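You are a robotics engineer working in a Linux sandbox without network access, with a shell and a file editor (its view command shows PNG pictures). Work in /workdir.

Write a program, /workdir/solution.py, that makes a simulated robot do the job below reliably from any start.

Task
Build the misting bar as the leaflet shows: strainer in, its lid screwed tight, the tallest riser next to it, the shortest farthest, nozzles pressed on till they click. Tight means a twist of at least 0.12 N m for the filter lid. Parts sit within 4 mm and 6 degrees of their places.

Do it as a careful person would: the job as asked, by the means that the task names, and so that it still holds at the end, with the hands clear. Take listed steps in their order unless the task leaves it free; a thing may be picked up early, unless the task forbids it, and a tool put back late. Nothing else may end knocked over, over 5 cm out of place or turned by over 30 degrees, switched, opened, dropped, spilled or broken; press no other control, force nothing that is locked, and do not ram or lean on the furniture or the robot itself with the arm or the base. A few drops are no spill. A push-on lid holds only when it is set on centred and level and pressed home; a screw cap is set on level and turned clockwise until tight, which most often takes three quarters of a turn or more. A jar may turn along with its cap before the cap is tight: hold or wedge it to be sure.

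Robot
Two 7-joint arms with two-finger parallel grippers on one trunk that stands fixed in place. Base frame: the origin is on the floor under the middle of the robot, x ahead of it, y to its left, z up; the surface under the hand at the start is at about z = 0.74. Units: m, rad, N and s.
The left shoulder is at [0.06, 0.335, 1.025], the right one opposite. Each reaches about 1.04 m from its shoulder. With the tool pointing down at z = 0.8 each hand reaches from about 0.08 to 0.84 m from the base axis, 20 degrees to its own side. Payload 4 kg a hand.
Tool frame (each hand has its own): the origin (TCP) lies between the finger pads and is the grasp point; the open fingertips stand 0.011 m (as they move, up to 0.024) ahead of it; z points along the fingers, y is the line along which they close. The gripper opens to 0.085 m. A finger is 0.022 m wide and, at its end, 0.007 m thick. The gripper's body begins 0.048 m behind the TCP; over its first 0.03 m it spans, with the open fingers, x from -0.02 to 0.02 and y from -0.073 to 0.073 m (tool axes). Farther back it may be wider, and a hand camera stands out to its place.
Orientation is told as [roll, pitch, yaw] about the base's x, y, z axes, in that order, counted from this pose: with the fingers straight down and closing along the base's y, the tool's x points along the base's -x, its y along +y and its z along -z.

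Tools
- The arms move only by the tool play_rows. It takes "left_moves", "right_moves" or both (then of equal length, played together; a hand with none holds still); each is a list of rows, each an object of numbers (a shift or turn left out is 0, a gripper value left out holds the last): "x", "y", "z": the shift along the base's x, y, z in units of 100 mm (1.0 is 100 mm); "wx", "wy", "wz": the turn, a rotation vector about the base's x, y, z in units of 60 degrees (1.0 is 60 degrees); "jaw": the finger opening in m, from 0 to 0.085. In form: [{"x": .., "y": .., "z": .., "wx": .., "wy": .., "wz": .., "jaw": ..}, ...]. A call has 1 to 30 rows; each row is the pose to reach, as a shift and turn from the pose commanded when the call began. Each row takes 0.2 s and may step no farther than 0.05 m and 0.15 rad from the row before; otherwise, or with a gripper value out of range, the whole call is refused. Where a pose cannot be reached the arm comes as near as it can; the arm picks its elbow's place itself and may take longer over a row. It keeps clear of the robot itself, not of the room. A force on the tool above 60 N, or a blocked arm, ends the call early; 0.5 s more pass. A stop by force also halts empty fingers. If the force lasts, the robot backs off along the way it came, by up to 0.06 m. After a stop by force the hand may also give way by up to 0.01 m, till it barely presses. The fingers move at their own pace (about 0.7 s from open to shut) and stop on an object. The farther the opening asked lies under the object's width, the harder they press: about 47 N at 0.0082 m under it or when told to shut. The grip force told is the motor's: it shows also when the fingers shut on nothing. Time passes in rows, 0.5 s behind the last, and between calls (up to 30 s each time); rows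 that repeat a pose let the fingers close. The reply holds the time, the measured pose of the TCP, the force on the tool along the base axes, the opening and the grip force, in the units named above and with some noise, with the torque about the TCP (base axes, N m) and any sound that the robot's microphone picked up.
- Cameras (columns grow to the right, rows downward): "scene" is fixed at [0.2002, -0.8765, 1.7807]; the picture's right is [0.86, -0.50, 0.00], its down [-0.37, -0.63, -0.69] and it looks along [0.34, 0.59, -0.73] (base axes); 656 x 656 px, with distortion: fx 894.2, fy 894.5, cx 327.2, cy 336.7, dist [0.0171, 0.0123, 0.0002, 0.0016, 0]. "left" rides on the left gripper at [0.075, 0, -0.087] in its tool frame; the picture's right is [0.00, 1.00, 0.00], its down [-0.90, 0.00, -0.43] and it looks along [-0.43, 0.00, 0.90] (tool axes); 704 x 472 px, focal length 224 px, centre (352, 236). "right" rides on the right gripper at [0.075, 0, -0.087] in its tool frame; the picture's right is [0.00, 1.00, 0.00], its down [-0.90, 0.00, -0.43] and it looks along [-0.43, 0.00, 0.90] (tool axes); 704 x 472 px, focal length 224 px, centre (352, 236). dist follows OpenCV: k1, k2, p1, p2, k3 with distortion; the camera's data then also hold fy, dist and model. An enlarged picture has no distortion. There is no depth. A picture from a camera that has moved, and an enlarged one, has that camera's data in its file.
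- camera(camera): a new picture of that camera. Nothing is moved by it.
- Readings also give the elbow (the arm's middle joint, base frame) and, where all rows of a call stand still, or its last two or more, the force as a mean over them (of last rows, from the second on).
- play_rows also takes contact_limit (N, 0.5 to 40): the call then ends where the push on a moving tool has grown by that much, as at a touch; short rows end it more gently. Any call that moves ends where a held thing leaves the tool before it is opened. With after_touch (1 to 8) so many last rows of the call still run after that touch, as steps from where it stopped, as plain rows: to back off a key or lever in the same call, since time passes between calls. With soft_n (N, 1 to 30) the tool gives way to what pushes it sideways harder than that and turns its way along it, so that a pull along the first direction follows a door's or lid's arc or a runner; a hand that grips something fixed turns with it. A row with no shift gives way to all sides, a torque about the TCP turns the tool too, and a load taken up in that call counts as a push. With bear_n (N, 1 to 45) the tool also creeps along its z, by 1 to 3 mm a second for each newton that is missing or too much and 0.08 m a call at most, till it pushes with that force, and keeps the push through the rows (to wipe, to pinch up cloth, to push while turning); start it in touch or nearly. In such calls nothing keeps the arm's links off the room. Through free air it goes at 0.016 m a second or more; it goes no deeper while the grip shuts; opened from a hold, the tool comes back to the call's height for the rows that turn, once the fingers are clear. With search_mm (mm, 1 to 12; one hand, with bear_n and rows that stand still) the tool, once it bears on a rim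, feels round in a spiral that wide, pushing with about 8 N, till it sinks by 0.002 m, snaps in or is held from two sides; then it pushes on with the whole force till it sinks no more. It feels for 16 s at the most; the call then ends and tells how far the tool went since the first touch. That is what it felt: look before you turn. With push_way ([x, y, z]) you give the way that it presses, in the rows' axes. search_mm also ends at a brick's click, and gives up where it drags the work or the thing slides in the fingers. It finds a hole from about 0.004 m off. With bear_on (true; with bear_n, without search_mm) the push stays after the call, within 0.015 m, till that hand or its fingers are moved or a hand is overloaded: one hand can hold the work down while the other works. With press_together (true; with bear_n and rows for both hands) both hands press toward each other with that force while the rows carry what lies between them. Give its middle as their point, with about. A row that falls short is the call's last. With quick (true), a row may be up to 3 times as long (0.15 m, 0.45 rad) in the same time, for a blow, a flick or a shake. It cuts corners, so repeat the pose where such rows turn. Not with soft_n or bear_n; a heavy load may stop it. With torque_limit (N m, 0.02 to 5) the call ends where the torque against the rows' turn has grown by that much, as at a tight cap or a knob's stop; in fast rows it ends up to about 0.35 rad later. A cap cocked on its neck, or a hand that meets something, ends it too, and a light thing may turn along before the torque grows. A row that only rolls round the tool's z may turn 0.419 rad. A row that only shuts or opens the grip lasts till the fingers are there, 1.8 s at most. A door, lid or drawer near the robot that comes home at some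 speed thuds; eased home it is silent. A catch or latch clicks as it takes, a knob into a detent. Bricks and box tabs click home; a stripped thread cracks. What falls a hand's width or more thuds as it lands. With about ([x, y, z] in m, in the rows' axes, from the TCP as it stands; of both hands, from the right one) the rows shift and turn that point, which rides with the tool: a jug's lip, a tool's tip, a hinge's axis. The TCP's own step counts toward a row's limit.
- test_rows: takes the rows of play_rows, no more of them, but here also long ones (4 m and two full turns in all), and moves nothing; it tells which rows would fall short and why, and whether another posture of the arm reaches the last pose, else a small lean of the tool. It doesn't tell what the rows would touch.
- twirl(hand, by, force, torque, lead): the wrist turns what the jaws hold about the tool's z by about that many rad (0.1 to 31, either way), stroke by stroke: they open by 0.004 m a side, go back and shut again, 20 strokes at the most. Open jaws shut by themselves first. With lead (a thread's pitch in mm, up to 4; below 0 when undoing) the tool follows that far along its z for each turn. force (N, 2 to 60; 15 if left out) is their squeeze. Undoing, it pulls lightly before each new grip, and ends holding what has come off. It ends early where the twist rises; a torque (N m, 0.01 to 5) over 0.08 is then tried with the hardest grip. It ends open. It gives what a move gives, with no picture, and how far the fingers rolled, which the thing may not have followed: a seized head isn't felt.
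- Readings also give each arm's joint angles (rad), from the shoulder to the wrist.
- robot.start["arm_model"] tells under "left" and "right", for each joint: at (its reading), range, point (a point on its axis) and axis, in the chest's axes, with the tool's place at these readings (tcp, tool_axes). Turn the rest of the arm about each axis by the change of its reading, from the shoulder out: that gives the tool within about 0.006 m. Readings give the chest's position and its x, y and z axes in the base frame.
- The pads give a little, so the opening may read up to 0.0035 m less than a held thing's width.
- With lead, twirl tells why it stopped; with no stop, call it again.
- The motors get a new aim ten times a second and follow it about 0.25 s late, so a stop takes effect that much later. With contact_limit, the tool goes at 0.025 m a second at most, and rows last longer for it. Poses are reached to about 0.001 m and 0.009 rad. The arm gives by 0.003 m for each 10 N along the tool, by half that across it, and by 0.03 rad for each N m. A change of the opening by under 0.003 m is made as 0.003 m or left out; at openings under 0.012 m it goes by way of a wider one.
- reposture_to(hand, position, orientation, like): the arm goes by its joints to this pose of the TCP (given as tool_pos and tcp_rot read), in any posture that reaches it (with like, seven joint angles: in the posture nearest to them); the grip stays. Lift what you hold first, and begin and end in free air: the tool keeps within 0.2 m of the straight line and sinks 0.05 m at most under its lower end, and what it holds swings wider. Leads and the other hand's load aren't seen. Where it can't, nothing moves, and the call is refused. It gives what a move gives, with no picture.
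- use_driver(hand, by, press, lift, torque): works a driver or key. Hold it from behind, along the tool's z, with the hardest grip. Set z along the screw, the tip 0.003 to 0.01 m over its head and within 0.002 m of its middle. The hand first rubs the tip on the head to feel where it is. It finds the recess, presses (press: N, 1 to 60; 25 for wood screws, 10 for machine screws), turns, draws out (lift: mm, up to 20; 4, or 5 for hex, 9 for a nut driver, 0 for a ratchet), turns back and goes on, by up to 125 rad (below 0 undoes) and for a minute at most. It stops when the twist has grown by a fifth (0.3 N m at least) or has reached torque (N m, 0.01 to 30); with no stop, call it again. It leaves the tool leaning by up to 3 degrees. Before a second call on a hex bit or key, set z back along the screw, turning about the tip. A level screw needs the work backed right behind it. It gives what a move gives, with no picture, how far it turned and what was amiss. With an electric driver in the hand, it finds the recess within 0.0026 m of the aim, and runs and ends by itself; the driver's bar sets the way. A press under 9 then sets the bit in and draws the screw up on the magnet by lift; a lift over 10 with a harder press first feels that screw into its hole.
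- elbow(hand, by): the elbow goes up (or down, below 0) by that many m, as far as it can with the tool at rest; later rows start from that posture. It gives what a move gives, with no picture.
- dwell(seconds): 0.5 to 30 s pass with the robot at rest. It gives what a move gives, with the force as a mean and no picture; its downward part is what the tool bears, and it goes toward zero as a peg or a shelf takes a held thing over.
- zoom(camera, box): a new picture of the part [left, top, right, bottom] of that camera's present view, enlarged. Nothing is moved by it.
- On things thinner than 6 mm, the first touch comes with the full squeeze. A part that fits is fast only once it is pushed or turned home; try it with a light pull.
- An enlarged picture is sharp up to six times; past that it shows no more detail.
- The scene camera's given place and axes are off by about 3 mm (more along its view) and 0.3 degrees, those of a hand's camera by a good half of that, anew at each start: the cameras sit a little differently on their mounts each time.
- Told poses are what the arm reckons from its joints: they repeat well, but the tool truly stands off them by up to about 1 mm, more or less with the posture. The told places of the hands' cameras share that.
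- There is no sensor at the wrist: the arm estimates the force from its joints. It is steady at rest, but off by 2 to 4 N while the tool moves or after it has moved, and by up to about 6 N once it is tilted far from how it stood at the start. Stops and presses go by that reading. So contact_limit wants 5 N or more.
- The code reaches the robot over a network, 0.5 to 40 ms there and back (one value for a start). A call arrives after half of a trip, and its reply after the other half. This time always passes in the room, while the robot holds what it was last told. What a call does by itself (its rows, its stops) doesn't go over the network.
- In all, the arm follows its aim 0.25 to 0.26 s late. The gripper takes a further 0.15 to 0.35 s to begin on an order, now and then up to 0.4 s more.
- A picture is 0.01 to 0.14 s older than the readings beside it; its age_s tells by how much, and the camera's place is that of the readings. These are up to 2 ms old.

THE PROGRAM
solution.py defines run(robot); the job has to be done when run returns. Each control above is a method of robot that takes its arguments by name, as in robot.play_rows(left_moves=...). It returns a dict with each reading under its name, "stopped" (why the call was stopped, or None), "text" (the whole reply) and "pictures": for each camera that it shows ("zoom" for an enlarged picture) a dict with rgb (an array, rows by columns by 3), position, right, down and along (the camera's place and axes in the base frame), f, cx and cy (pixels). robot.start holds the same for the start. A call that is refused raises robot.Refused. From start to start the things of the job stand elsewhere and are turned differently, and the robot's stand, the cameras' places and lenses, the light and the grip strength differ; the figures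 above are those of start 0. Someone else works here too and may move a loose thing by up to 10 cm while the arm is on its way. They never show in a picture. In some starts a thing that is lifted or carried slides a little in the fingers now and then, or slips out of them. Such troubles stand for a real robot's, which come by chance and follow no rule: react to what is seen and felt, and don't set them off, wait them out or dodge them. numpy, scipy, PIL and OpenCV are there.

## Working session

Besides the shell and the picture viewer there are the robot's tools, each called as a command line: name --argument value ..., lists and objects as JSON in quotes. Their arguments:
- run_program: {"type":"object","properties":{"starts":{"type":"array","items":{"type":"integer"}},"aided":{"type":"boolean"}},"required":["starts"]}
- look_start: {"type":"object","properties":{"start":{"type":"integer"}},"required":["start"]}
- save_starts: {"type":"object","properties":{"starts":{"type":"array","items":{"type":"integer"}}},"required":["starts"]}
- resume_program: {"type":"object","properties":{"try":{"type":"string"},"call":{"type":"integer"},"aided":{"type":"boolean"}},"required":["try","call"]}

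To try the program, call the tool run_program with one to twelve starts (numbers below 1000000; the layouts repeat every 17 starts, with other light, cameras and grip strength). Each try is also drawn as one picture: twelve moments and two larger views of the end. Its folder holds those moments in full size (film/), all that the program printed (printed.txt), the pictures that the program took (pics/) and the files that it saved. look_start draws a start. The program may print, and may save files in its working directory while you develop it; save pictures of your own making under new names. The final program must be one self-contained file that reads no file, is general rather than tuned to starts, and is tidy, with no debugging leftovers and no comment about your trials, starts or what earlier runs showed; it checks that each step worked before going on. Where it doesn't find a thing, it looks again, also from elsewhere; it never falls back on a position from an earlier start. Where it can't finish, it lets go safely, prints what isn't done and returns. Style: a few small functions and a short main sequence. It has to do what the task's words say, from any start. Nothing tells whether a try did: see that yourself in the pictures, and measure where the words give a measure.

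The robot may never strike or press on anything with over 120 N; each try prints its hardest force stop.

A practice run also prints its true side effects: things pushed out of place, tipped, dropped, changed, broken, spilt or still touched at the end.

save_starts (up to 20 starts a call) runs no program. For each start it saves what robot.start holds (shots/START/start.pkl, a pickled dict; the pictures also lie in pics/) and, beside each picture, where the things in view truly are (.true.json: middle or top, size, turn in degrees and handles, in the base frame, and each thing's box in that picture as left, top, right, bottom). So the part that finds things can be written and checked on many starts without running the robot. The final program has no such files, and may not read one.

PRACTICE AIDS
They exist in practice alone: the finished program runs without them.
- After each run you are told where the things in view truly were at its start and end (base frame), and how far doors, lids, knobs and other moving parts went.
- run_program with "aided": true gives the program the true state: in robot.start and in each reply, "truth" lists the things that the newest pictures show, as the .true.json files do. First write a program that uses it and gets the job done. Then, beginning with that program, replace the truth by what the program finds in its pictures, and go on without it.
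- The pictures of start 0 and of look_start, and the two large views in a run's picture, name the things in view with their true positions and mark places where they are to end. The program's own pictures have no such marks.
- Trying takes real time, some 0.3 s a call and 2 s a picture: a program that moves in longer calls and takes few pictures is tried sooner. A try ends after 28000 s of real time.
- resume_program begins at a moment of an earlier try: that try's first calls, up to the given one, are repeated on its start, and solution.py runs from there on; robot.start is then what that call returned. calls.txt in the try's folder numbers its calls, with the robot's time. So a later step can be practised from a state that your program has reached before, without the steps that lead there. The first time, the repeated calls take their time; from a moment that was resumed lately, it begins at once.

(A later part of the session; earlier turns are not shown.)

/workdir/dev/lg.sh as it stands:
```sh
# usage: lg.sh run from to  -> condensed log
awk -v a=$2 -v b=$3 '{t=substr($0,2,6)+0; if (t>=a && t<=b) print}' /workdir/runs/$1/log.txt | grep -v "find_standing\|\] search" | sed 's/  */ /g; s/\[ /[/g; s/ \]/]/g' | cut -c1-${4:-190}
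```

```bash
cd /workdir && sh dev/lg.sh 037_start8 455 720 200 | head -50; echo; sh dev/lg.sh 037_start11 252 560 200 | head -70
```

```text
[457.4] took True right p [515. -168.1 805.1] q 0.54 0.64 0.00 1.95 0.76 0.47 1.42 F [-2. 3.8 -3.2] gap 20.5 gf 40.8 elb [279. -205. 1362.] opening 26.7 tool tilt 20 beta 105
[460.0] >> Trying again: DROPPED nozzle at [528. -189. 851.]
[465.4] inspect
[471.0] sits nozzle on the tall riser False 0.24 [687.2 23.3 918.1] err [30.3 195.2 169.1] tilt 90
[471.0] sits short riser in its port True 0.74 [678.4 -116. 789.2] err [-1.6 0.9 0.2] tilt 0
[471.0] sits medium riser in its port True 0.75 [678.2 -51.3 790.3] err [-1.9 0.3 1.3] tilt 0
[471.0] sits tall riser in its port True 0.78 [677.1 13.3 791.] err [-2.8 -1.4 2.] tilt 0
[478.6] sits nozzle on the tall riser False 0.11 [693.3 5.5 918.2] err [36.6 177.4 169.2] tilt 90
[478.6] install nozzle on the tall riser
[489.1] fit#89 look_at nozzle 0.72 foot [506.7 -311.5 749.9] tilt 90.0 err [-1.3 1. -1.1] tilt 90
[489.1] fit#90 look_at nozzle 0.71 foot [641.5 -168.1 761.9] tilt 90.0 err [-1.8 1.3 -1.1] tilt 90
[504.1] fit#91 look_at nozzle 0.72 foot [508.7 -310.7 749.9] tilt 90.0 err [0.7 1.9 -1.1] tilt 90
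[508.0] feel short 0.3 lat [-0.1 0.2] F [-1.8 1.8 -2.9] 
[510.9] took True right p [499.2 -310.3 802.4] q 0.57 0.76 0.82 1.88 -0.74 0.83 -2.48 F [-1.7 0.5 -2.5] gap 20.9 gf 40.5 elb [311. -177. 1326.] opening 35.9 tool tilt 0 beta 90
[527.2] act reposture_to None right p [640.6 -260.3 1050.1] q 0.14 0.62 -0.14 2.40 -0.26 -1.45 0.11 F [-3.8 4.9 -3.3] gap 19.1 gf 32.5 elb [301. -301. 1368.] 
[532.7] fit#92 measure_held nozzle 0.28 foot [572.2 93.3 962.3] tilt 5.0 err [38.1 4.1 -8.8] tilt 82
[532.7] >> Trying again: the nozzle cannot be made out in the hand
[532.7] set_down right
[546.1] act reposture_to None right p [550.4 -259.8 1050.1] q 0.38 0.27 0.28 1.57 -0.04 1.05 -0.10 F [-0.7 1.2 -3.] gap 19.1 gf 32.5 elb [169. -293. 1430.] 
[554.5] feel short 0.6 lat [0.1 -0.1] F [-0.9 2.2 -1.9] 
[558.1] inspect
[563.4] sits nozzle on the tall riser False 0.20 [687.7 25.6 916.1] err [30.8 197.5 167.1] tilt 90
[563.4] sits short riser in its port True 0.71 [678.1 -115.6 789.2] err [-1.9 1.3 0.2] tilt 0
[563.4] sits medium riser in its port True 0.76 [677.8 -50.9 790.2] err [-2.2 0.7 1.2] tilt 0
[563.4] sits tall riser in its port True 0.78 [676.7 13.6 790.9] err [-3.1 -1.1 1.9] tilt 0
[571.2] sits nozzle on the tall riser False 0.11 [693.2 4.3 917.7] err [36.5 176.4 168.7] tilt 90
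[571.2] install nozzle on the tall riser
[577.2] fit#98 look_at nozzle 0.73 foot [499.5 -318.1 749.9] tilt 90.0 err [-2.8 1.6 -1.1] tilt 86
[577.2] fit#99 look_at nozzle 0.74 foot [640.7 -168. 761.9] tilt 90.0 err [-2.5 1.5 -1.1] tilt 90
[584.6] fit#100 look_at nozzle 0.70 foot [501.9 -319.5 749.9] tilt 90.0 err [-0.5 0.3 -1.1] tilt 86
[588.5] feel short 0.7 lat [0.7 -0.3] F [-0.4 1.2 -2.5] 
[591.5] took True right p [504.2 -311.2 802.2] q 0.05 0.65 0.02 1.84 -0.02 0.66 1.36 F [-2.8 1.5 -4.4] gap 20.9 gf 40.9 elb [313. -322. 1361.] opening 35.8 tool tilt 0 beta 90
[603.0] act reposture_to None right p [640.3 -260.5 1050.2] q 0.15 0.62 -0.13 2.40 -0.26 -1.45 0.11 F [-4.6 4.9 -2.9] gap 20.9 gf 40.5 elb [302. -299. 1368.] 
[608.5] fit#101 measure_held nozzle 0.77 foot [580.6 99.7 965.7] tilt 8.7 err [-0.5 0.3 -0.5] tilt 9
[608.5] presented heading 10 right p [566.1 96.8 975.] q 0.82 0.98 -0.38 1.92 -0.81 -1.61 0.41 F [-6.6 5.4 -2.8] gap 20.9 gf 41.1 elb [302. -80. 1262.]
[608.5] fit#102 insert tall riser 0.74 foot [678.7 14.2 788.7] tilt 0.1 err [-1.4 0.1 -0.3] tilt 0
[610.2] fit#103 insert tall riser 0.75 foot [679.8 13.8 788.] tilt 0.1 err [-0.3 -0.3 -1.] tilt 0
[610.2] fit#104 measure_held nozzle 0.77 foot [678.4 13.7 966.] tilt 0.5 err [-0.7 -0.3 -0.] tilt 1
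[616.1] lowered depth -0.7 lat [0.9 0.8] F [-5.7 6. 1.1] k 1.000
[617.9] fit#105 measure_held nozzle 0.77 foot [678.8 13.7 964.5] tilt 0.4 err [-1.3 -0.3 -0.5] tilt 0
[623.0] lowered depth 3.8 lat [0.2 0.1] F [-4.5 4.8 0.4] k 1.007
[633.0] pushed [667.4 11.7 933.5] F [-3.6 4.1 23.4] from -4.8 click False 0.4/6 0.6/8 0.9/10 1.5/14 2.3/13 2.4/15 2.8/18 2.9/19 3.4/20 3.6/22 3.6/26 4.6/26 4.5/27 4.4/28
[633.9] fit#106 measure_held nozzle 0.75 foot [679.7 13.8 922.5] tilt 0.4 err [-1.2 -0.2 -0.5] tilt 0
[636.8] sits nozzle on the tall riser True 0.78 [677. 13.5 923.8] err [-3. -0.6 0.8] tilt 0
[636.8] press 
[644.2] feel short 12.0 lat [0.9 -0.1] F [-4.1 5.7 -1.6] stop
[654.9] act play_rows None right p [665.3 11.8 957.4] q 0.52 0.98 -0.27 1.99 -0.41 -1.46 0.27 F [-4.7 4.7 24.5] gap 0.0 gf 30.9 elb [365. -163. 1262.] : snap
[654.9] pushed [665.3 11.8 957.4] F [-4.7 4.7 24.5] from -1.7 click True 0.1/4 0.2/4 0.2/7 0.4/8 0.7/9 0.7/13 0.7/14 0.5/15 0.9/18 0.7/22 0.8/24 0.7/24 0.9/25 0.8/28 4.9/26
[656.4] install nozzle on the medium riser
[668.3] act reposture_to None right p [550.1 -260.1 1049.9] q 0.38 0.27 0.28 1.58 -0.05 1.04 -0.10 F [-1.2 2.4 -2.1] gap 0.0 gf 31.2 elb [167. -294. 1430.] 

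[252.8] act play_rows stopped in row 20 (right hand): the held thing left the tool; the commanded pose is now the measured one right p [559.6 -262.4 1022.2] q 0.60 0.35 0.63 1.59 -0.23 1.03 -0.23 F [0
[252.8] >> Trying again: the right arm stopped: stopped in row 20 (right hand): the held thing left the tool; the commanded pose is now the measured one
[253.9] act play_rows None right p [559.6 -262.2 1022.1] q 0.60 0.35 0.63 1.59 -0.23 1.03 -0.23 F [0.2 0.8 1.3] gap 10.7 gf 0.0 elb [187. -251. 1418.] 
[255.6] act play_rows None right p [547.5 -261.9 1071.3] q 0.63 0.29 0.64 1.51 -0.18 1.16 -0.27 F [-1.4 1.4 -0.7] gap 10.7 gf 0.2 elb [165. -262. 1427.] : thud
[255.6] inspect
[258.7] sits nozzle on the tall riser False 0.20 [678. 25.5 919.8] err [-53.9 368.5 183.8] tilt 90
[258.7] sits short riser in its port True 0.75 [679.9 -114.6 793.2] err [-0.2 1.3 4.2] tilt 0
[258.7] sits medium riser in its port True 0.76 [680.2 -50. 794.] err [-0.1 1.6 5.] tilt 0
[258.7] sits tall riser in its port True 0.76 [680. 14.6 795.] err [-0.3 0.9 6.] tilt 0
[267.1] sits nozzle on the tall riser False 0.14 [694. 2. 916.7] err [-38. 345. 180.7] tilt 90
[267.1] install nozzle on the tall riser
[274.6] fit#69 look_at nozzle 0.65 foot [746.3 -339.2 749.9] tilt 90.0 err [0.3 2.4 -0.1] tilt 90
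[274.6] fit#70 look_at nozzle 0.74 foot [688. -556. 749.8] tilt 90.0 err [-0.5 1.2 -1.2] tilt 88
[287.6] fit#71 look_at nozzle 0.73 foot [687.6 -558.4 749.8] tilt 90.0 err [-0.9 -1.2 -1.2] tilt 88
[291.6] feel short 0.3 lat [-0.2 -0.2] F [-0.4 0.1 0.5] 
[294.4] took True right p [680.2 -555.1 802.2] q -0.38 1.06 -0.07 0.89 0.07 1.19 3.00 F [0.5 1.5 0.2] gap 20.8 gf 42.5 elb [400. -471. 1229.] opening 35.7 tool tilt 0 beta 90
[298.5] act play_rows None right p [606. -388.4 943.] q 0.06 0.56 0.28 1.47 -0.20 1.00 1.43 F [0. 1. -1.] gap 40.7 gf 0.1 elb [283. -323. 1382.] : thud
[298.5] >> Trying again: DROPPED nozzle at [611. -384. 927.]
[303.9] inspect
[308.1] sits nozzle on the tall riser False 0.19 [678. 25.4 920.3] err [-54.1 368.4 184.3] tilt 90
[308.1] sits short riser in its port True 0.73 [680. -114.2 792.7] err [-0.1 1.7 3.7] tilt 0
[308.1] sits medium riser in its port True 0.74 [680.1 -49.9 794.] err [-0.1 1.8 5.] tilt 0
[308.1] sits tall riser in its port True 0.76 [680. 14.8 794.9] err [-0.3 1.2 5.9] tilt 0
[316.3] sits nozzle on the tall riser False 0.16 [691.7 2.4 916.9] err [-40.4 345.4 180.9] tilt 90
[316.3] install nozzle on the tall riser
[326.0] fit#77 look_at nozzle 0.69 foot [745.7 -342.7 749.9] tilt 90.0 err [-0.3 -0.9 -0.1] tilt 90
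[326.0] fit#78 look_at nozzle 0.84 foot [685.6 -504.6 749.9] tilt 90.0 err [-0.4 -1.3 -1.1] tilt 86
[336.5] fit#79 look_at nozzle 0.74 foot [684.4 -501.7 749.9] tilt 90.0 err [-1.6 1.6 -1.1] tilt 86
[340.6] feel short 0.9 lat [0.1 0.6] F [-0.3 1.7 1.6] 
[343.4] took True right p [693.4 -500.5 801.] q -0.15 1.06 0.30 0.92 -0.29 1.19 0.44 F [-0.9 0.8 -0.5] gap 20.4 gf 42.5 elb [423. -391. 1228.] opening 35.9 tool tilt 0 beta 90
[357.0] act reposture_to None right p [639.6 -259.9 1050.] q 0.13 0.62 -0.15 2.41 -0.26 -1.46 0.11 F [-0.6 1.3 0.] gap 20.4 gf 43.3 elb [304. -303. 1367.] 
[362.4] fit#80 measure_held nozzle 0.81 foot [578.4 101.2 969.3] tilt 1.8 err [-6. 0.1 1.3] tilt 1
[362.4] presented heading 10 right p [568.3 97.7 974.9] q 0.81 0.99 -0.38 1.92 -0.79 -1.63 0.41 F [-3. 3. -0.2] gap 20.4 gf 42.8 elb [306. -81. 1259.]
[362.4] fit#81 insert tall riser 0.70 foot [675.8 15. 789.7] tilt 0.1 err [-4.2 1.9 0.7] tilt 0
[364.3] fit#82 insert tall riser 0.59 foot [676.6 15. 789.2] tilt 0.2 err [-3.5 1.7 0.2] tilt 0
[364.3] fit#83 measure_held nozzle 0.83 foot [675.7 14.4 967.3] tilt 0.2 err [-5.2 0.3 1.3] tilt 1
[370.1] lowered depth -1.8 lat [2. 0.8] F [-2. 2.1 5.9] k 1.000
[372.1] fit#84 measure_held nozzle 0.82 foot [676.1 15.3 965.2] tilt 0.2 err [-5.9 0.3 1.2] tilt 1
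[377.8] lowered depth 5.4 lat [0.2 0.5] F [-2.5 2.9 3.4] k 1.022
[386.7] act play_rows None right p [664. 10.8 925.8] q 0.59 1.06 -0.24 1.93 -0.53 -1.52 0.26 F [-2.2 2.7 20.1] gap 20.4 gf 42.3 elb [367. -130. 1232.] : snap
[386.7] pushed [664. 10.8 925.8] F [-2.2 2.7 20.1] from -0.7 click True 0.1/6 0.1/9 0.4/10 1.2/11 1.5/12 2.2/13 2.2/15 2.8/17 3.0/20 3.3/21 3.7/23 7.6/21
[390.4] sits nozzle on the tall riser True 0.81 [673.4 13. 920.6] err [-6.7 0. 1.6] tilt 0
[390.4] install nozzle on the medium riser
[402.4] act reposture_to None right p [550.1 -259.9 1050.3] q 0.39 0.27 0.29 1.57 -0.05 1.05 -0.09 F [-0.3 0.7 -0.6] gap 31.3 gf 0.0 elb [168. -292. 1430.] 
[403.9] fit#86 look_at nozzle 0.70 foot [746.3 -341.2 749.9] tilt 90.0 err [0.4 0.7 -0.1] tilt 90
[413.6] fit#87 look_at nozzle 0.70 foot [746.2 -341. 749.9] tilt 90.0 err [0.2 0.9 -0.1] tilt 90
[417.5] feel short 0.7 lat [-0.3 -0.4] F [-1.9 1. 1.1] 
[421.1] took True right p [732.5 -349.7 801.1] q 0.14 1.13 0.53 0.81 -0.50 1.29 -1.24 F [-0.9 1.6 1.1] gap 27.5 gf 43.3 elb [439. -281. 1200.] opening 44.0 tool tilt 0 beta -111
[421.1] set_down right
[432.7] feel short 3.2 lat [0.5 0.5] F [-0.4 -0.5 6.9] 
[441.4] fit#88 look_at nozzle 0.64 foot [484.9 -130.5 749.9] tilt 90.0 err [-0.6 3.7 -0.1] tilt 90
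[448.2] fit#89 look_at nozzle 0.17 foot [483. -126.7 749.9] tilt 90.0 err [103.5 40.6 -1.1] tilt 89
[448.2] >> Trying again: the nozzle is no longer where it was
[448.2] inspect
[453.8] sits nozzle on the tall riser True 0.74 [678.9 10.5 927.] err [-1.4 -2.5 8.] tilt 0
[453.8] sits short riser in its port True 0.74 [680.1 -114.2 793.1] err [-0. 1.7 4.1] tilt 0
[453.8] sits medium riser in its port True 0.75 [680.2 -49.9 794.3] err [-0.1 1.7 5.3] tilt 0
[453.8] install nozzle on the medium riser
[453.8] fit#93 look_at nozzle 0.76 foot [385.7 -181.1 749.9] tilt 90.0 err [-2.5 3. -1.1] tilt 89
[462.2] fit#94 look_at nozzle 0.73 foot [385.5 -185. 749.9] tilt 90.0 err [-2.5 -0.9 -1.1] tilt 89
[466.2] feel short 0.7 lat [-0.3 -0.4] F [-0.4 1.3 0.5] 
[469.0] took True right p [387.9 -177.3 801.3] q 0.38 0.53 -0.07 2.12 0.08 0.49 0.70 F [-0.5 0.6 -0.4] gap 20.4 gf 42.8 elb [260. -255. 1387.] opening 35.9 tool tilt 0 beta 90
[481.1] act reposture_to None right p [640.2 -260. 1050.5] q 0.15 0.62 -0.14 2.40 -0.26 -1.45 0.11 F [-3. 2.5 -1.] gap 20.4 gf 42.5 elb [301. -300. 1368.] 
[485.5] fit#95 measure_held nozzle 0.84 foot [595.9 54.1 937.7] tilt 0.9 err [-5.3 1. 1.7] tilt 0
[485.5] presented heading 0 right p [585. 52.8 943.4] q 0.81 1.07 -0.37 1.85 -0.93 -1.69 0.39 F [-3. 2.2 -0.1] gap 20.4 gf 42.7 elb [318. -69. 1230.]
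[485.5] fit#96 insert medium riser 0.76 foot [676.9 -50.5 789.3] tilt 0.0 err [-3.1 1.5 0.3] tilt 0
[487.5] fit#97 insert medium riser 0.76 foot [675.7 -49.7 790.2] tilt 0.0 err [-4.3 2.2 1.2] tilt 0
[487.5] fit#98 measure_held nozzle 0.85 foot [677.3 -50.7 937.] tilt 0.5 err [-5.7 1.1 1.] tilt 1
[493.3] lowered depth 0.4 lat [1.7 0.4] F [-2.6 2.2 4.2] k 1.000
[495.2] fit#99 measure_held nozzle 0.86 foot [675.5 -50.1 937.4] tilt 0.2 err [-5.6 0.9 1.4] tilt 1
```

```bash
cd /workdir && for s in 8 11 16; do echo == $s; grep "look_at nozzle\|>>\|took\|thud" runs/037_start$s/log.txt | sed 's/  */ /g; s/ q .* F / F /; s/stopped in row.*measured one//' | cut -c1-130 | head -44; done
```

```text
== 8
[ 14.9] fit#4 look_at nozzle 0.69 foot [ 664.6 -250.2 761.9] tilt 90.0 err [-1.5 0.7 -0.1] tilt 90
[ 14.9] fit#5 look_at nozzle 0.63 foot [ 641.9 -313.3 761.9] tilt 90.0 err [-1.4 1.5 -0.1] tilt 90
[ 14.9] fit#6 look_at nozzle 0.67 foot [ 740.1 -312.9 761.9] tilt 90.0 err [-2.4 1. -0.1] tilt 90
[ 24.5] fit#10 look_at nozzle 0.68 foot [ 664.6 -250.2 761.9] tilt 90.0 err [-1.5 0.7 -0.1] tilt 90
[ 24.5] fit#11 look_at nozzle 0.62 foot [ 641.9 -313.3 761.9] tilt 90.0 err [-1.4 1.6 -0.1] tilt 90
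[ 24.5] fit#12 look_at nozzle 0.68 foot [ 740. -312.8 761.9] tilt 90.0 err [-2.4 1. -0.1] tilt 90
[ 38.6] took True right p [ 671.4 -217.5 922.4] F [-2.5 3.5 -4.3] gap 14.7 gf 41.1 elb [ 284. -277. 1377.] opening 30.8 tool tilt 
[ 64.0] fit#21 look_at nozzle 0.70 foot [ 664.4 -247.9 761.9] tilt 90.0 err [-1.6 1. -0.1] tilt 90
[ 64.0] fit#22 look_at nozzle 0.64 foot [ 641.5 -311.4 761.9] tilt 90.0 err [-1.8 1.5 -0.1] tilt 90
[ 64.0] fit#23 look_at nozzle 0.71 foot [ 742.2 -309.4 761.9] tilt 90.0 err [-2.1 1.6 -1.1] tilt 86
[ 80.0] took True right p [ 729.8 -218.2 892.3] F [-3. 2.5 -3. ] gap 14.7 gf 40.6 elb [ 335. -272. 1338.] opening 30.8 tool tilt 2
[ 103.5] fit#31 look_at nozzle 0.70 foot [ 664.2 -247.8 761.9] tilt 90.0 err [-1.9 1. -0.1] tilt 90
[ 103.5] fit#32 look_at nozzle 0.62 foot [ 641.3 -311.3 761.9] tilt 90.0 err [-2. 1.6 -0.1] tilt 90
[ 103.5] fit#33 look_at nozzle 0.71 foot [ 741.9 -309.2 761.9] tilt 90.0 err [-2.4 1.7 -1.1] tilt 86
[ 117.5] took True right p [ 615.6 -215.5 864. ] F [-2.8 1. -2.8] gap 14.7 gf 41.0 elb [ 305. -258. 1359.] opening 30.9 tool tilt 
[ 141.5] fit#40 look_at nozzle 0.72 foot [ 664.4 -247.9 761.9] tilt 90.0 err [-1.6 0.9 -0.1] tilt 90
[ 141.5] fit#41 look_at nozzle 0.63 foot [ 641.6 -311.3 761.9] tilt 90.0 err [-1.7 1.6 -0.1] tilt 90
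[ 141.5] fit#42 look_at nozzle 0.69 foot [ 742.2 -309.4 761.9] tilt 90.0 err [-2.1 1.6 -1.1] tilt 86
[ 151.3] fit#43 look_at nozzle 0.73 foot [ 641.4 -312. 761.9] tilt 90.0 err [-1.9 0.8 -0.1] tilt 90
[ 158.5] took True right p [ 650.8 -310.3 813.2] F [-1.6 1.8 -2.2] gap 20.5 gf 40.4 elb [ 385. -287. 1289.] opening 35.8 tool tilt
[ 177.2] act play_rows  right p [664.2 11.4 972.8] F [-5.1 8.5 -2.5] gap 0.0 gf 32.6 elb [ 357. -138. 1254.] : thud
[ 177.2] >> Trying again: the right arm stopped: 
[ 208.5] fit#51 look_at nozzle 0.73 foot [ 664.5 -248.1 761.9] tilt 90.0 err [-1.6 0.8 -0.1] tilt 90
[ 208.5] fit#52 look_at nozzle 0.70 foot [ 742.3 -309.4 761.9] tilt 90.0 err [-2.1 1.5 -1.1] tilt 86
[ 208.5] fit#53 look_at nozzle 0.63 foot [625.5 30.1 761.9] tilt 90.0 err [-2.1 1.7 -1.1] tilt 86
[ 208.5] fit#54 look_at nozzle 0.65 foot [626.1 30.4 761.9] tilt 90.0 err [-1.6 2.6 -1.1] tilt 86
[ 219.4] fit#55 look_at nozzle 0.73 foot [ 741.9 -309.3 761.9] tilt 90.0 err [-2.3 1.8 -1.1] tilt 86
[ 226.7] took True right p [ 747.9 -314.9 814.4] F [-0.9 0.9 -1.7] gap 20.9 gf 41.2 elb [ 442. -291. 1197.] opening 35.8 tool tilt
[ 242.3] act play_rows  right p [584.8 1.4 993.8] F [-3.8 5.8 -4.6] gap 0.0 gf 31.0 elb [ 317. -132. 1292.] : thud
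[ 242.3] >> Trying again: the right arm stopped: 
[ 243.4] act play_rows None right p [584.7 1.7 993.8] F [-3.3 7.3 -2.7] gap 10.8 gf 0.1 elb [ 317. -131. 1292.] : thud
[ 274.3] fit#61 look_at nozzle 0.68 foot [ 664.9 -247.6 761.9] tilt 90.0 err [-1.1 0.7 -0.1] tilt 90
[ 274.3] fit#62 look_at nozzle 0.69 foot [625.2 30.7 761.9] tilt 90.0 err [-2.4 2.4 -1.1] tilt 86
[ 274.3] fit#63 look_at nozzle 0.70 foot [625.2 30.5 761.9] tilt 90.0 err [-2.4 2.3 -1.1] tilt 86
[ 290.9] fit#64 look_at nozzle 0.68 foot [628.8 30.5 761.9] tilt 90.0 err [ 1.2 2.2 -1.1] tilt 86
[ 297.9] took True right p [617.1 29.1 813.5] F [-1.6 1.6 -2.1] gap 20.9 gf 41.0 elb [ 309. -17. 1156.] opening 35.8 tool tilt 0 b
[ 315.7] act play_rows None right p [ 615.7 -147.5 1027. ] F [-5.4 5. -1.9] gap 41.1 gf 0.0 elb [ 317. -226. 1342.] : thud
[ 315.7] >> Trying again: DROPPED nozzle at [ 632. -146. 1029.]
[ 348.0] fit#70 look_at nozzle 0.67 foot [ 664.9 -247.6 761.9] tilt 90.0 err [-1.1 0.7 -0.1] tilt 90
[ 348.0] fit#71 look_at nozzle 0.72 foot [ 640.8 -167.6 761.9] tilt 90.0 err [-2.4 1.9 -1.1] tilt 90
[ 367.2] fit#72 look_at nozzle 0.54 foot [ 666.2 -249.3 761.9] tilt 90.0 err [ 0.1 -0.4 -0.1] tilt 90
[ 374.3] took True right p [ 679.9 -255.1 812.8] F [-4.4 -0.1 -2.4] gap 27.5 gf 41.1 elb [ 403. -296. 1267.] opening 44.0 tool til
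[ 392.8] fit#73 look_at nozzle 0.69 foot [ 641.1 -167.5 761.9] tilt 90.0 err [-2.1 2. -1.1] tilt 90
[ 392.8] fit#74 look_at nozzle 0.70 foot [ 480.1 -136.3 749.9] tilt 90.0 err [-2.4 1.1 -0.1] tilt 90
== 11
[ 16.5] fit#5 look_at nozzle 0.72 foot [ 746.7 -341.2 749.9] tilt 90.0 err [ 0.7 0.5 -0.1] tilt 90
[ 16.5] fit#6 look_at nozzle 0.74 foot [ 620.4 -367.1 749.9] tilt 90.0 err [-0.4 0.6 -1.1] tilt 90
[ 16.5] fit#7 look_at nozzle 0.77 foot [ 647.9 -263.4 761.9] tilt 90.0 err [ 0.1 1.6 -0.1] tilt 90
[ 25.9] fit#12 look_at nozzle 0.70 foot [ 746.7 -341.1 749.9] tilt 90.0 err [ 0.8 0.5 -0.1] tilt 90
[ 25.9] fit#13 look_at nozzle 0.73 foot [ 620.5 -367.1 749.9] tilt 90.0 err [-0.3 0.6 -1.1] tilt 90
[ 25.9] fit#14 look_at nozzle 0.78 foot [ 647.9 -263.5 761.9] tilt 90.0 err [ 0.1 1.6 -0.1] tilt 90
[ 39.9] took True right p [ 671.3 -217.4 925.4] F [-1.7 1.9 -1.2] gap 14.7 gf 42.8 elb [ 281. -269. 1378.] opening 30.8 tool tilt 
[ 66.6] fit#23 look_at nozzle 0.69 foot [ 746.4 -340.9 749.9] tilt 90.0 err [ 0.5 0.9 -0.1] tilt 90
[ 66.6] fit#24 look_at nozzle 0.76 foot [ 620.2 -366.9 749.9] tilt 90.0 err [-0.6 0.8 -1.1] tilt 90
[ 66.6] fit#25 look_at nozzle 0.79 foot [ 647.8 -263.3 761.9] tilt 90.0 err [-0. 1.9 -0.1] tilt 90
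[ 82.4] took True right p [ 730. -218.1 894.4] F [-2.3 -0.3 0. ] gap 14.7 gf 42.9 elb [ 331. -258. 1338.] opening 30.8 tool tilt 2
[ 107.2] fit#33 look_at nozzle 0.70 foot [ 746.8 -340.9 749.9] tilt 90.0 err [ 0.9 0.8 -0.1] tilt 90
[ 107.2] fit#34 look_at nozzle 0.72 foot [ 620.6 -367. 749.9] tilt 90.0 err [-0.2 0.7 -1.1] tilt 90
[ 107.2] fit#35 look_at nozzle 0.80 foot [ 648.1 -263.3 761.9] tilt 90.0 err [ 0.3 1.8 -0.1] tilt 90
[ 121.9] took True right p [ 614.8 -217.2 865.8] F [-0.5 1.2 -2.3] gap 14.7 gf 42.8 elb [ 302. -250. 1360.] opening 30.8 tool tilt
[ 145.6] fit#42 look_at nozzle 0.69 foot [ 746.3 -341.2 749.9] tilt 90.0 err [ 0.4 0.7 -0.1] tilt 90
[ 145.6] fit#43 look_at nozzle 0.74 foot [ 620.1 -367.2 749.9] tilt 90.0 err [-0.7 0.4 -1.1] tilt 90
[ 145.6] fit#44 look_at nozzle 0.80 foot [ 647.8 -263.5 761.9] tilt 90.0 err [-0. 1.6 -0.1] tilt 90
[ 154.1] fit#45 look_at nozzle 0.78 foot [ 620.2 -366.5 749.9] tilt 90.0 err [-0.4 1.3 -1.1] tilt 90
[ 161.2] took True right p [ 625.2 -374.2 802. ] F [-1.4 0.3 -1.8] gap 20.8 gf 42.6 elb [ 385. -282. 1288.] opening 35.9 tool tilt
[ 163.8] act play_rows  right p [ 580.7 -307.1 946.7] F [-0.5 -1.1 1.3] gap 0.0 gf 32.0 elb [ 256. -272. 1393.] : thud
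[ 163.8] >> Trying again: the right arm stopped: 
[ 186.0] fit#51 look_at nozzle 0.72 foot [ 746.5 -341. 749.9] tilt 90.0 err [ 0.6 0.8 -0.1] tilt 90
[ 186.0] fit#52 look_at nozzle 0.79 foot [ 690.8 -302.7 761.9] tilt 90.0 err [ 0.4 0.8 -1.1] tilt 87
[ 186.0] fit#53 look_at nozzle 0.79 foot [ 648. -263.2 761.9] tilt 90.0 err [ 0.2 1.9 -0.1] tilt 90
[ 194.9] fit#54 look_at nozzle 0.74 foot [ 690.6 -303.5 761.9] tilt 90.0 err [ 0.3 -0.1 -1.1] tilt 87
[ 201.9] took True right p [ 688.1 -312.6 813.2] F [-1.1 0.4 -1.2] gap 20.8 gf 42.8 elb [ 407. -229. 1240.] opening 35.9 tool tilt
[ 206.0] act play_rows None right p [ 566.7 -266.5 1020.6] F [-1.2 2.7 0.1] gap 41.2 gf 0.0 elb [ 197. -278. 1419.] : thud
[ 206.0] >> Trying again: DROPPED nozzle at [ 575. -267. 1006.]
[ 228.9] fit#60 look_at nozzle 0.65 foot [ 746.5 -339.2 749.9] tilt 90.0 err [ 0.6 2.4 -0.1] tilt 90
[ 228.9] fit#61 look_at nozzle 0.73 foot [ 688.3 -556.1 749.8] tilt 90.0 err [-0.2 1.2 -1.2] tilt 88
[ 228.9] fit#62 look_at nozzle 0.65 foot [ 647.8 -261.4 761.9] tilt 90.0 err [ 0.1 3.7 -0.1] tilt 90
[ 241.3] fit#63 look_at nozzle 0.74 foot [ 648.5 -265.7 761.9] tilt 90.0 err [ 0.6 -0.5 -0.1] tilt 90
[ 248.3] took True right p [ 639.7 -273.6 813.9] F [-0.1 1. -0.9] gap 20.4 gf 42.9 elb [ 373. -149. 1240.] opening 35.9 tool tilt 
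[ 252.8] act play_rows  right p [ 559.6 -262.4 1022.2] F [0.5 0.4 0.9] gap 0.0 gf 35.0 elb [ 187. -251. 1418.] : thud, thud
[ 252.8] >> Trying again: the right arm stopped: 
[ 255.6] act play_rows None right p [ 547.5 -261.9 1071.3] F [-1.4 1.4 -0.7] gap 10.7 gf 0.2 elb [ 165. -262. 1427.] : thud
[ 274.6] fit#69 look_at nozzle 0.65 foot [ 746.3 -339.2 749.9] tilt 90.0 err [ 0.3 2.4 -0.1] tilt 90
[ 274.6] fit#70 look_at nozzle 0.74 foot [ 688. -556. 749.8] tilt 90.0 err [-0.5 1.2 -1.2] tilt 88
[ 287.6] fit#71 look_at nozzle 0.73 foot [ 687.6 -558.4 749.8] tilt 90.0 err [-0.9 -1.2 -1.2] tilt 88
[ 294.4] took True right p [ 680.2 -555.1 802.2] F [0.5 1.5 0.2] gap 20.8 gf 42.5 elb [ 400. -471. 1229.] opening 35.7 tool tilt 0
[ 298.5] act play_rows None right p [ 606. -388.4 943. ] F [ 0. 1. -1.] gap 40.7 gf 0.1 elb [ 283. -323. 1382.] : thud
[ 298.5] >> Trying again: DROPPED nozzle at [ 611. -384. 927.]
[ 326.0] fit#77 look_at nozzle 0.69 foot [ 745.7 -342.7 749.9] tilt 90.0 err [-0.3 -0.9 -0.1] tilt 90
== 16
[ 15.4] fit#4 look_at nozzle 0.73 foot [ 783.1 -277.6 761.9] tilt 90.0 err [-0.9 -1.2 -0.1] tilt 90
[ 15.4] fit#5 look_at nozzle 0.67 foot [ 692.6 -281. 761.9] tilt 90.0 err [-1.2 -1.4 -0.1] tilt 90
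[ 15.4] fit#6 look_at nozzle 0.82 foot [ 628.4 -251.1 761.9] tilt 90.0 err [-1.4 -1.5 -0.1] tilt 90
[ 24.7] fit#10 look_at nozzle 0.72 foot [ 783.1 -277.7 761.9] tilt 90.0 err [-0.9 -1.2 -0.1] tilt 90
[ 24.7] fit#11 look_at nozzle 0.82 foot [ 628.3 -251.2 761.9] tilt 90.0 err [-1.4 -1.5 -0.1] tilt 90
[ 24.7] fit#12 look_at nozzle 0.68 foot [ 692.5 -281.1 761.9] tilt 90.0 err [-1.2 -1.4 -0.1] tilt 90
[ 38.8] took True right p [ 670.1 -219.3 919.6] F [-0.7 0.6 0.5] gap 15.0 gf 44.8 elb [ 282. -267. 1377.] opening 30.7 tool tilt 2
[ 65.3] fit#21 look_at nozzle 0.72 foot [ 782.8 -281.7 761.9] tilt 90.0 err [-1.2 -0.4 -1.1] tilt 86
[ 65.3] fit#22 look_at nozzle 0.82 foot [ 630.4 -249.6 761.9] tilt 90.0 err [-1.4 -1. -0.1] tilt 90
[ 65.3] fit#23 look_at nozzle 0.73 foot [ 693.6 -278.9 761.9] tilt 90.0 err [-1.2 -0.4 -0.1] tilt 90
[ 81.3] took True right p [ 731.8 -218.7 890.3] F [ 0.8 -0.4 0.3] gap 15.0 gf 44.3 elb [ 337. -268. 1336.] opening 30.8 tool tilt 
[ 108.2] fit#31 look_at nozzle 0.70 foot [ 782.9 -281.8 761.9] tilt 90.0 err [-1.2 -0.4 -1.1] tilt 86
[ 108.2] fit#32 look_at nozzle 0.81 foot [ 630.5 -249.6 761.9] tilt 90.0 err [-1.4 -1. -0.1] tilt 90
[ 108.2] fit#33 look_at nozzle 0.70 foot [ 693.7 -278.9 761.9] tilt 90.0 err [-1.1 -0.5 -0.1] tilt 90
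[ 122.5] took True right p [ 615.2 -218.5 860.6] F [-1.9 -0.4 0.9] gap 15.0 gf 45.1 elb [ 307. -257. 1358.] opening 30.9 tool tilt
[ 147.3] fit#40 look_at nozzle 0.71 foot [ 782.7 -281.6 761.9] tilt 90.0 err [-1.4 -0.3 -1.1] tilt 86
[ 147.3] fit#41 look_at nozzle 0.83 foot [ 630.3 -249.5 761.9] tilt 90.0 err [-1.6 -0.9 -0.1] tilt 90
[ 147.3] fit#42 look_at nozzle 0.73 foot [ 693.5 -278.8 761.9] tilt 90.0 err [-1.3 -0.3 -0.1] tilt 90
[ 162.8] fit#43 look_at nozzle 0.73 foot [ 695. -280.2 761.9] tilt 90.0 err [ 0.2 -1.7 -0.1] tilt 90
[ 170.0] took True right p [ 685.9 -275.2 812.9] F [-0.2 1.1 -0.2] gap 20.4 gf 44.9 elb [ 410. -341. 1259.] opening 35.9 tool tilt
[ 231.1] fit#50 look_at nozzle 0.72 foot [ 783.1 -281.6 761.9] tilt 90.0 err [-1. -0.2 -1.1] tilt 86
[ 231.1] fit#51 look_at nozzle 0.81 foot [ 630.6 -249.5 761.9] tilt 90.0 err [-1.3 -0.9 -0.1] tilt 90
[ 247.2] fit#52 look_at nozzle 0.76 foot [ 631.5 -249.3 761.9] tilt 90.0 err [-0.3 -0.7 -0.1] tilt 90
[ 254.3] took True right p [ 643.8 -266.2 812.2] F [-0.9 0.7 -0.1] gap 20.4 gf 44.7 elb [ 377. -232. 1284.] opening 35.9 tool tilt
[ 270.9] fit#53 look_at nozzle 0.62 foot [ 483.3 -318.9 749.9] tilt 90.0 err [-0.8 -0.4 -0.1] tilt 90
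[ 270.9] fit#54 look_at nozzle 0.71 foot [ 782.8 -281.7 761.9] tilt 90.0 err [-1.3 -0.4 -1.1] tilt 86
[ 279.2] fit#55 look_at nozzle 0.73 foot [ 483.4 -318.7 749.9] tilt 90.0 err [-0.7 -0.2 -0.1] tilt 90
[ 286.4] took True right p [ 491.9 -319.5 802.6] F [ 0.1 1.4 -0.1] gap 20.4 gf 45.0 elb [ 307. -298. 1364.] opening 35.8 tool tilt
[ 301.1] act play_rows None right p [ 695. -192.5 944. ] F [-1.5 -1.1 2. ] gap 40.5 gf 0.0 elb [ 408. -412. 1247.] : thud, thud
[ 301.1] >> Trying again: DROPPED nozzle at [ 706. -179. 949.]
[ 334.5] fit#61 look_at nozzle 0.72 foot [ 783. -281.7 761.9] tilt 90.0 err [-1. -0.4 -1.1] tilt 86
[ 334.5] fit#62 look_at nozzle 0.63 foot [ 742.5 -161.4 761.9] tilt 90.0 err [-1.8 -0.5 -1.1] tilt 89
[ 350.3] fit#63 look_at nozzle 0.70 foot [ 783.4 -281.6 761.9] tilt 90.0 err [-0.7 -0.3 -1.1] tilt 86
[ 357.5] took True right p [ 798.7 -280.7 813.2] F [-0.6 0. -0.8] gap 20.7 gf 44.5 elb [ 452. -292. 1173.] opening 35.8 tool tilt 
[ 375.6] fit#64 look_at nozzle 0.65 foot [ 484.1 -198.9 749.9] tilt 90.0 err [-0.9 -1. -1.1] tilt 89
[ 375.6] fit#65 look_at nozzle 0.65 foot [ 742.5 -161.4 761.9] tilt 90.0 err [-1.8 -0.4 -1.1] tilt 89
[ 383.8] fit#66 look_at nozzle 0.73 foot [ 483.9 -198.6 749.9] tilt 90.0 err [-1.1 -0.6 -1.1] tilt 89
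[ 390.6] took True right p [ 492.6 -197.8 801.6] F [-0.3 -0.1 -0.7] gap 20.4 gf 44.9 elb [ 296. -220. 1355.] opening 35.9 tool til
[ 392.4] >> Trying again: DROPPED nozzle at [ 506. -207. 821.]
[ 416.5] fit#72 look_at nozzle 0.74 foot [ 502. -144.3 749.9] tilt 90.0 err [-0.8 -1.1 -1.1] tilt 88
[ 416.5] fit#73 look_at nozzle 0.78 foot [ 741.9 -162.8 761.9] tilt 90.0 err [-1.8 -1.6 -1.1] tilt 89
[ 416.5] fit#74 look_at nozzle 0.45 foot [ 732.6 -159.9 777.9] tilt 153.3 err [ -0.3 -10.3 2.4] tilt 89
[ 424.9] fit#75 look_at nozzle 0.73 foot [ 502. -143.4 749.9] tilt 90.0 err [-0.7 -0.1 -1.1] tilt 88
[ 431.8] took True right p [ 509.6 -147.5 800.2] F [-0.2 0.7 0.2] gap 20.4 gf 45.9 elb [ 284. -147. 1330.] opening 35.8 tool tilt 
```

```bash
cd /workdir && ls runs/037_start16 | grep -v "^f[0-9]" ; ls runs/037_start16/film | head -20; ls runs/037_start16/pics | tail -3
```

```text
calls.txt
cases.pkl
film
film.png
log.txt
pics
printed.txt
solution.py
00_0s.png
01_39s.png
02_78s.png
03_114s.png
04_164s.png
05_230s.png
06_286s.png
07_409s.png
08_570s.png
09_706s.png
10_828s.png
11_941s.png
737_zoom.png
738_zoom.json
738_zoom.png
```

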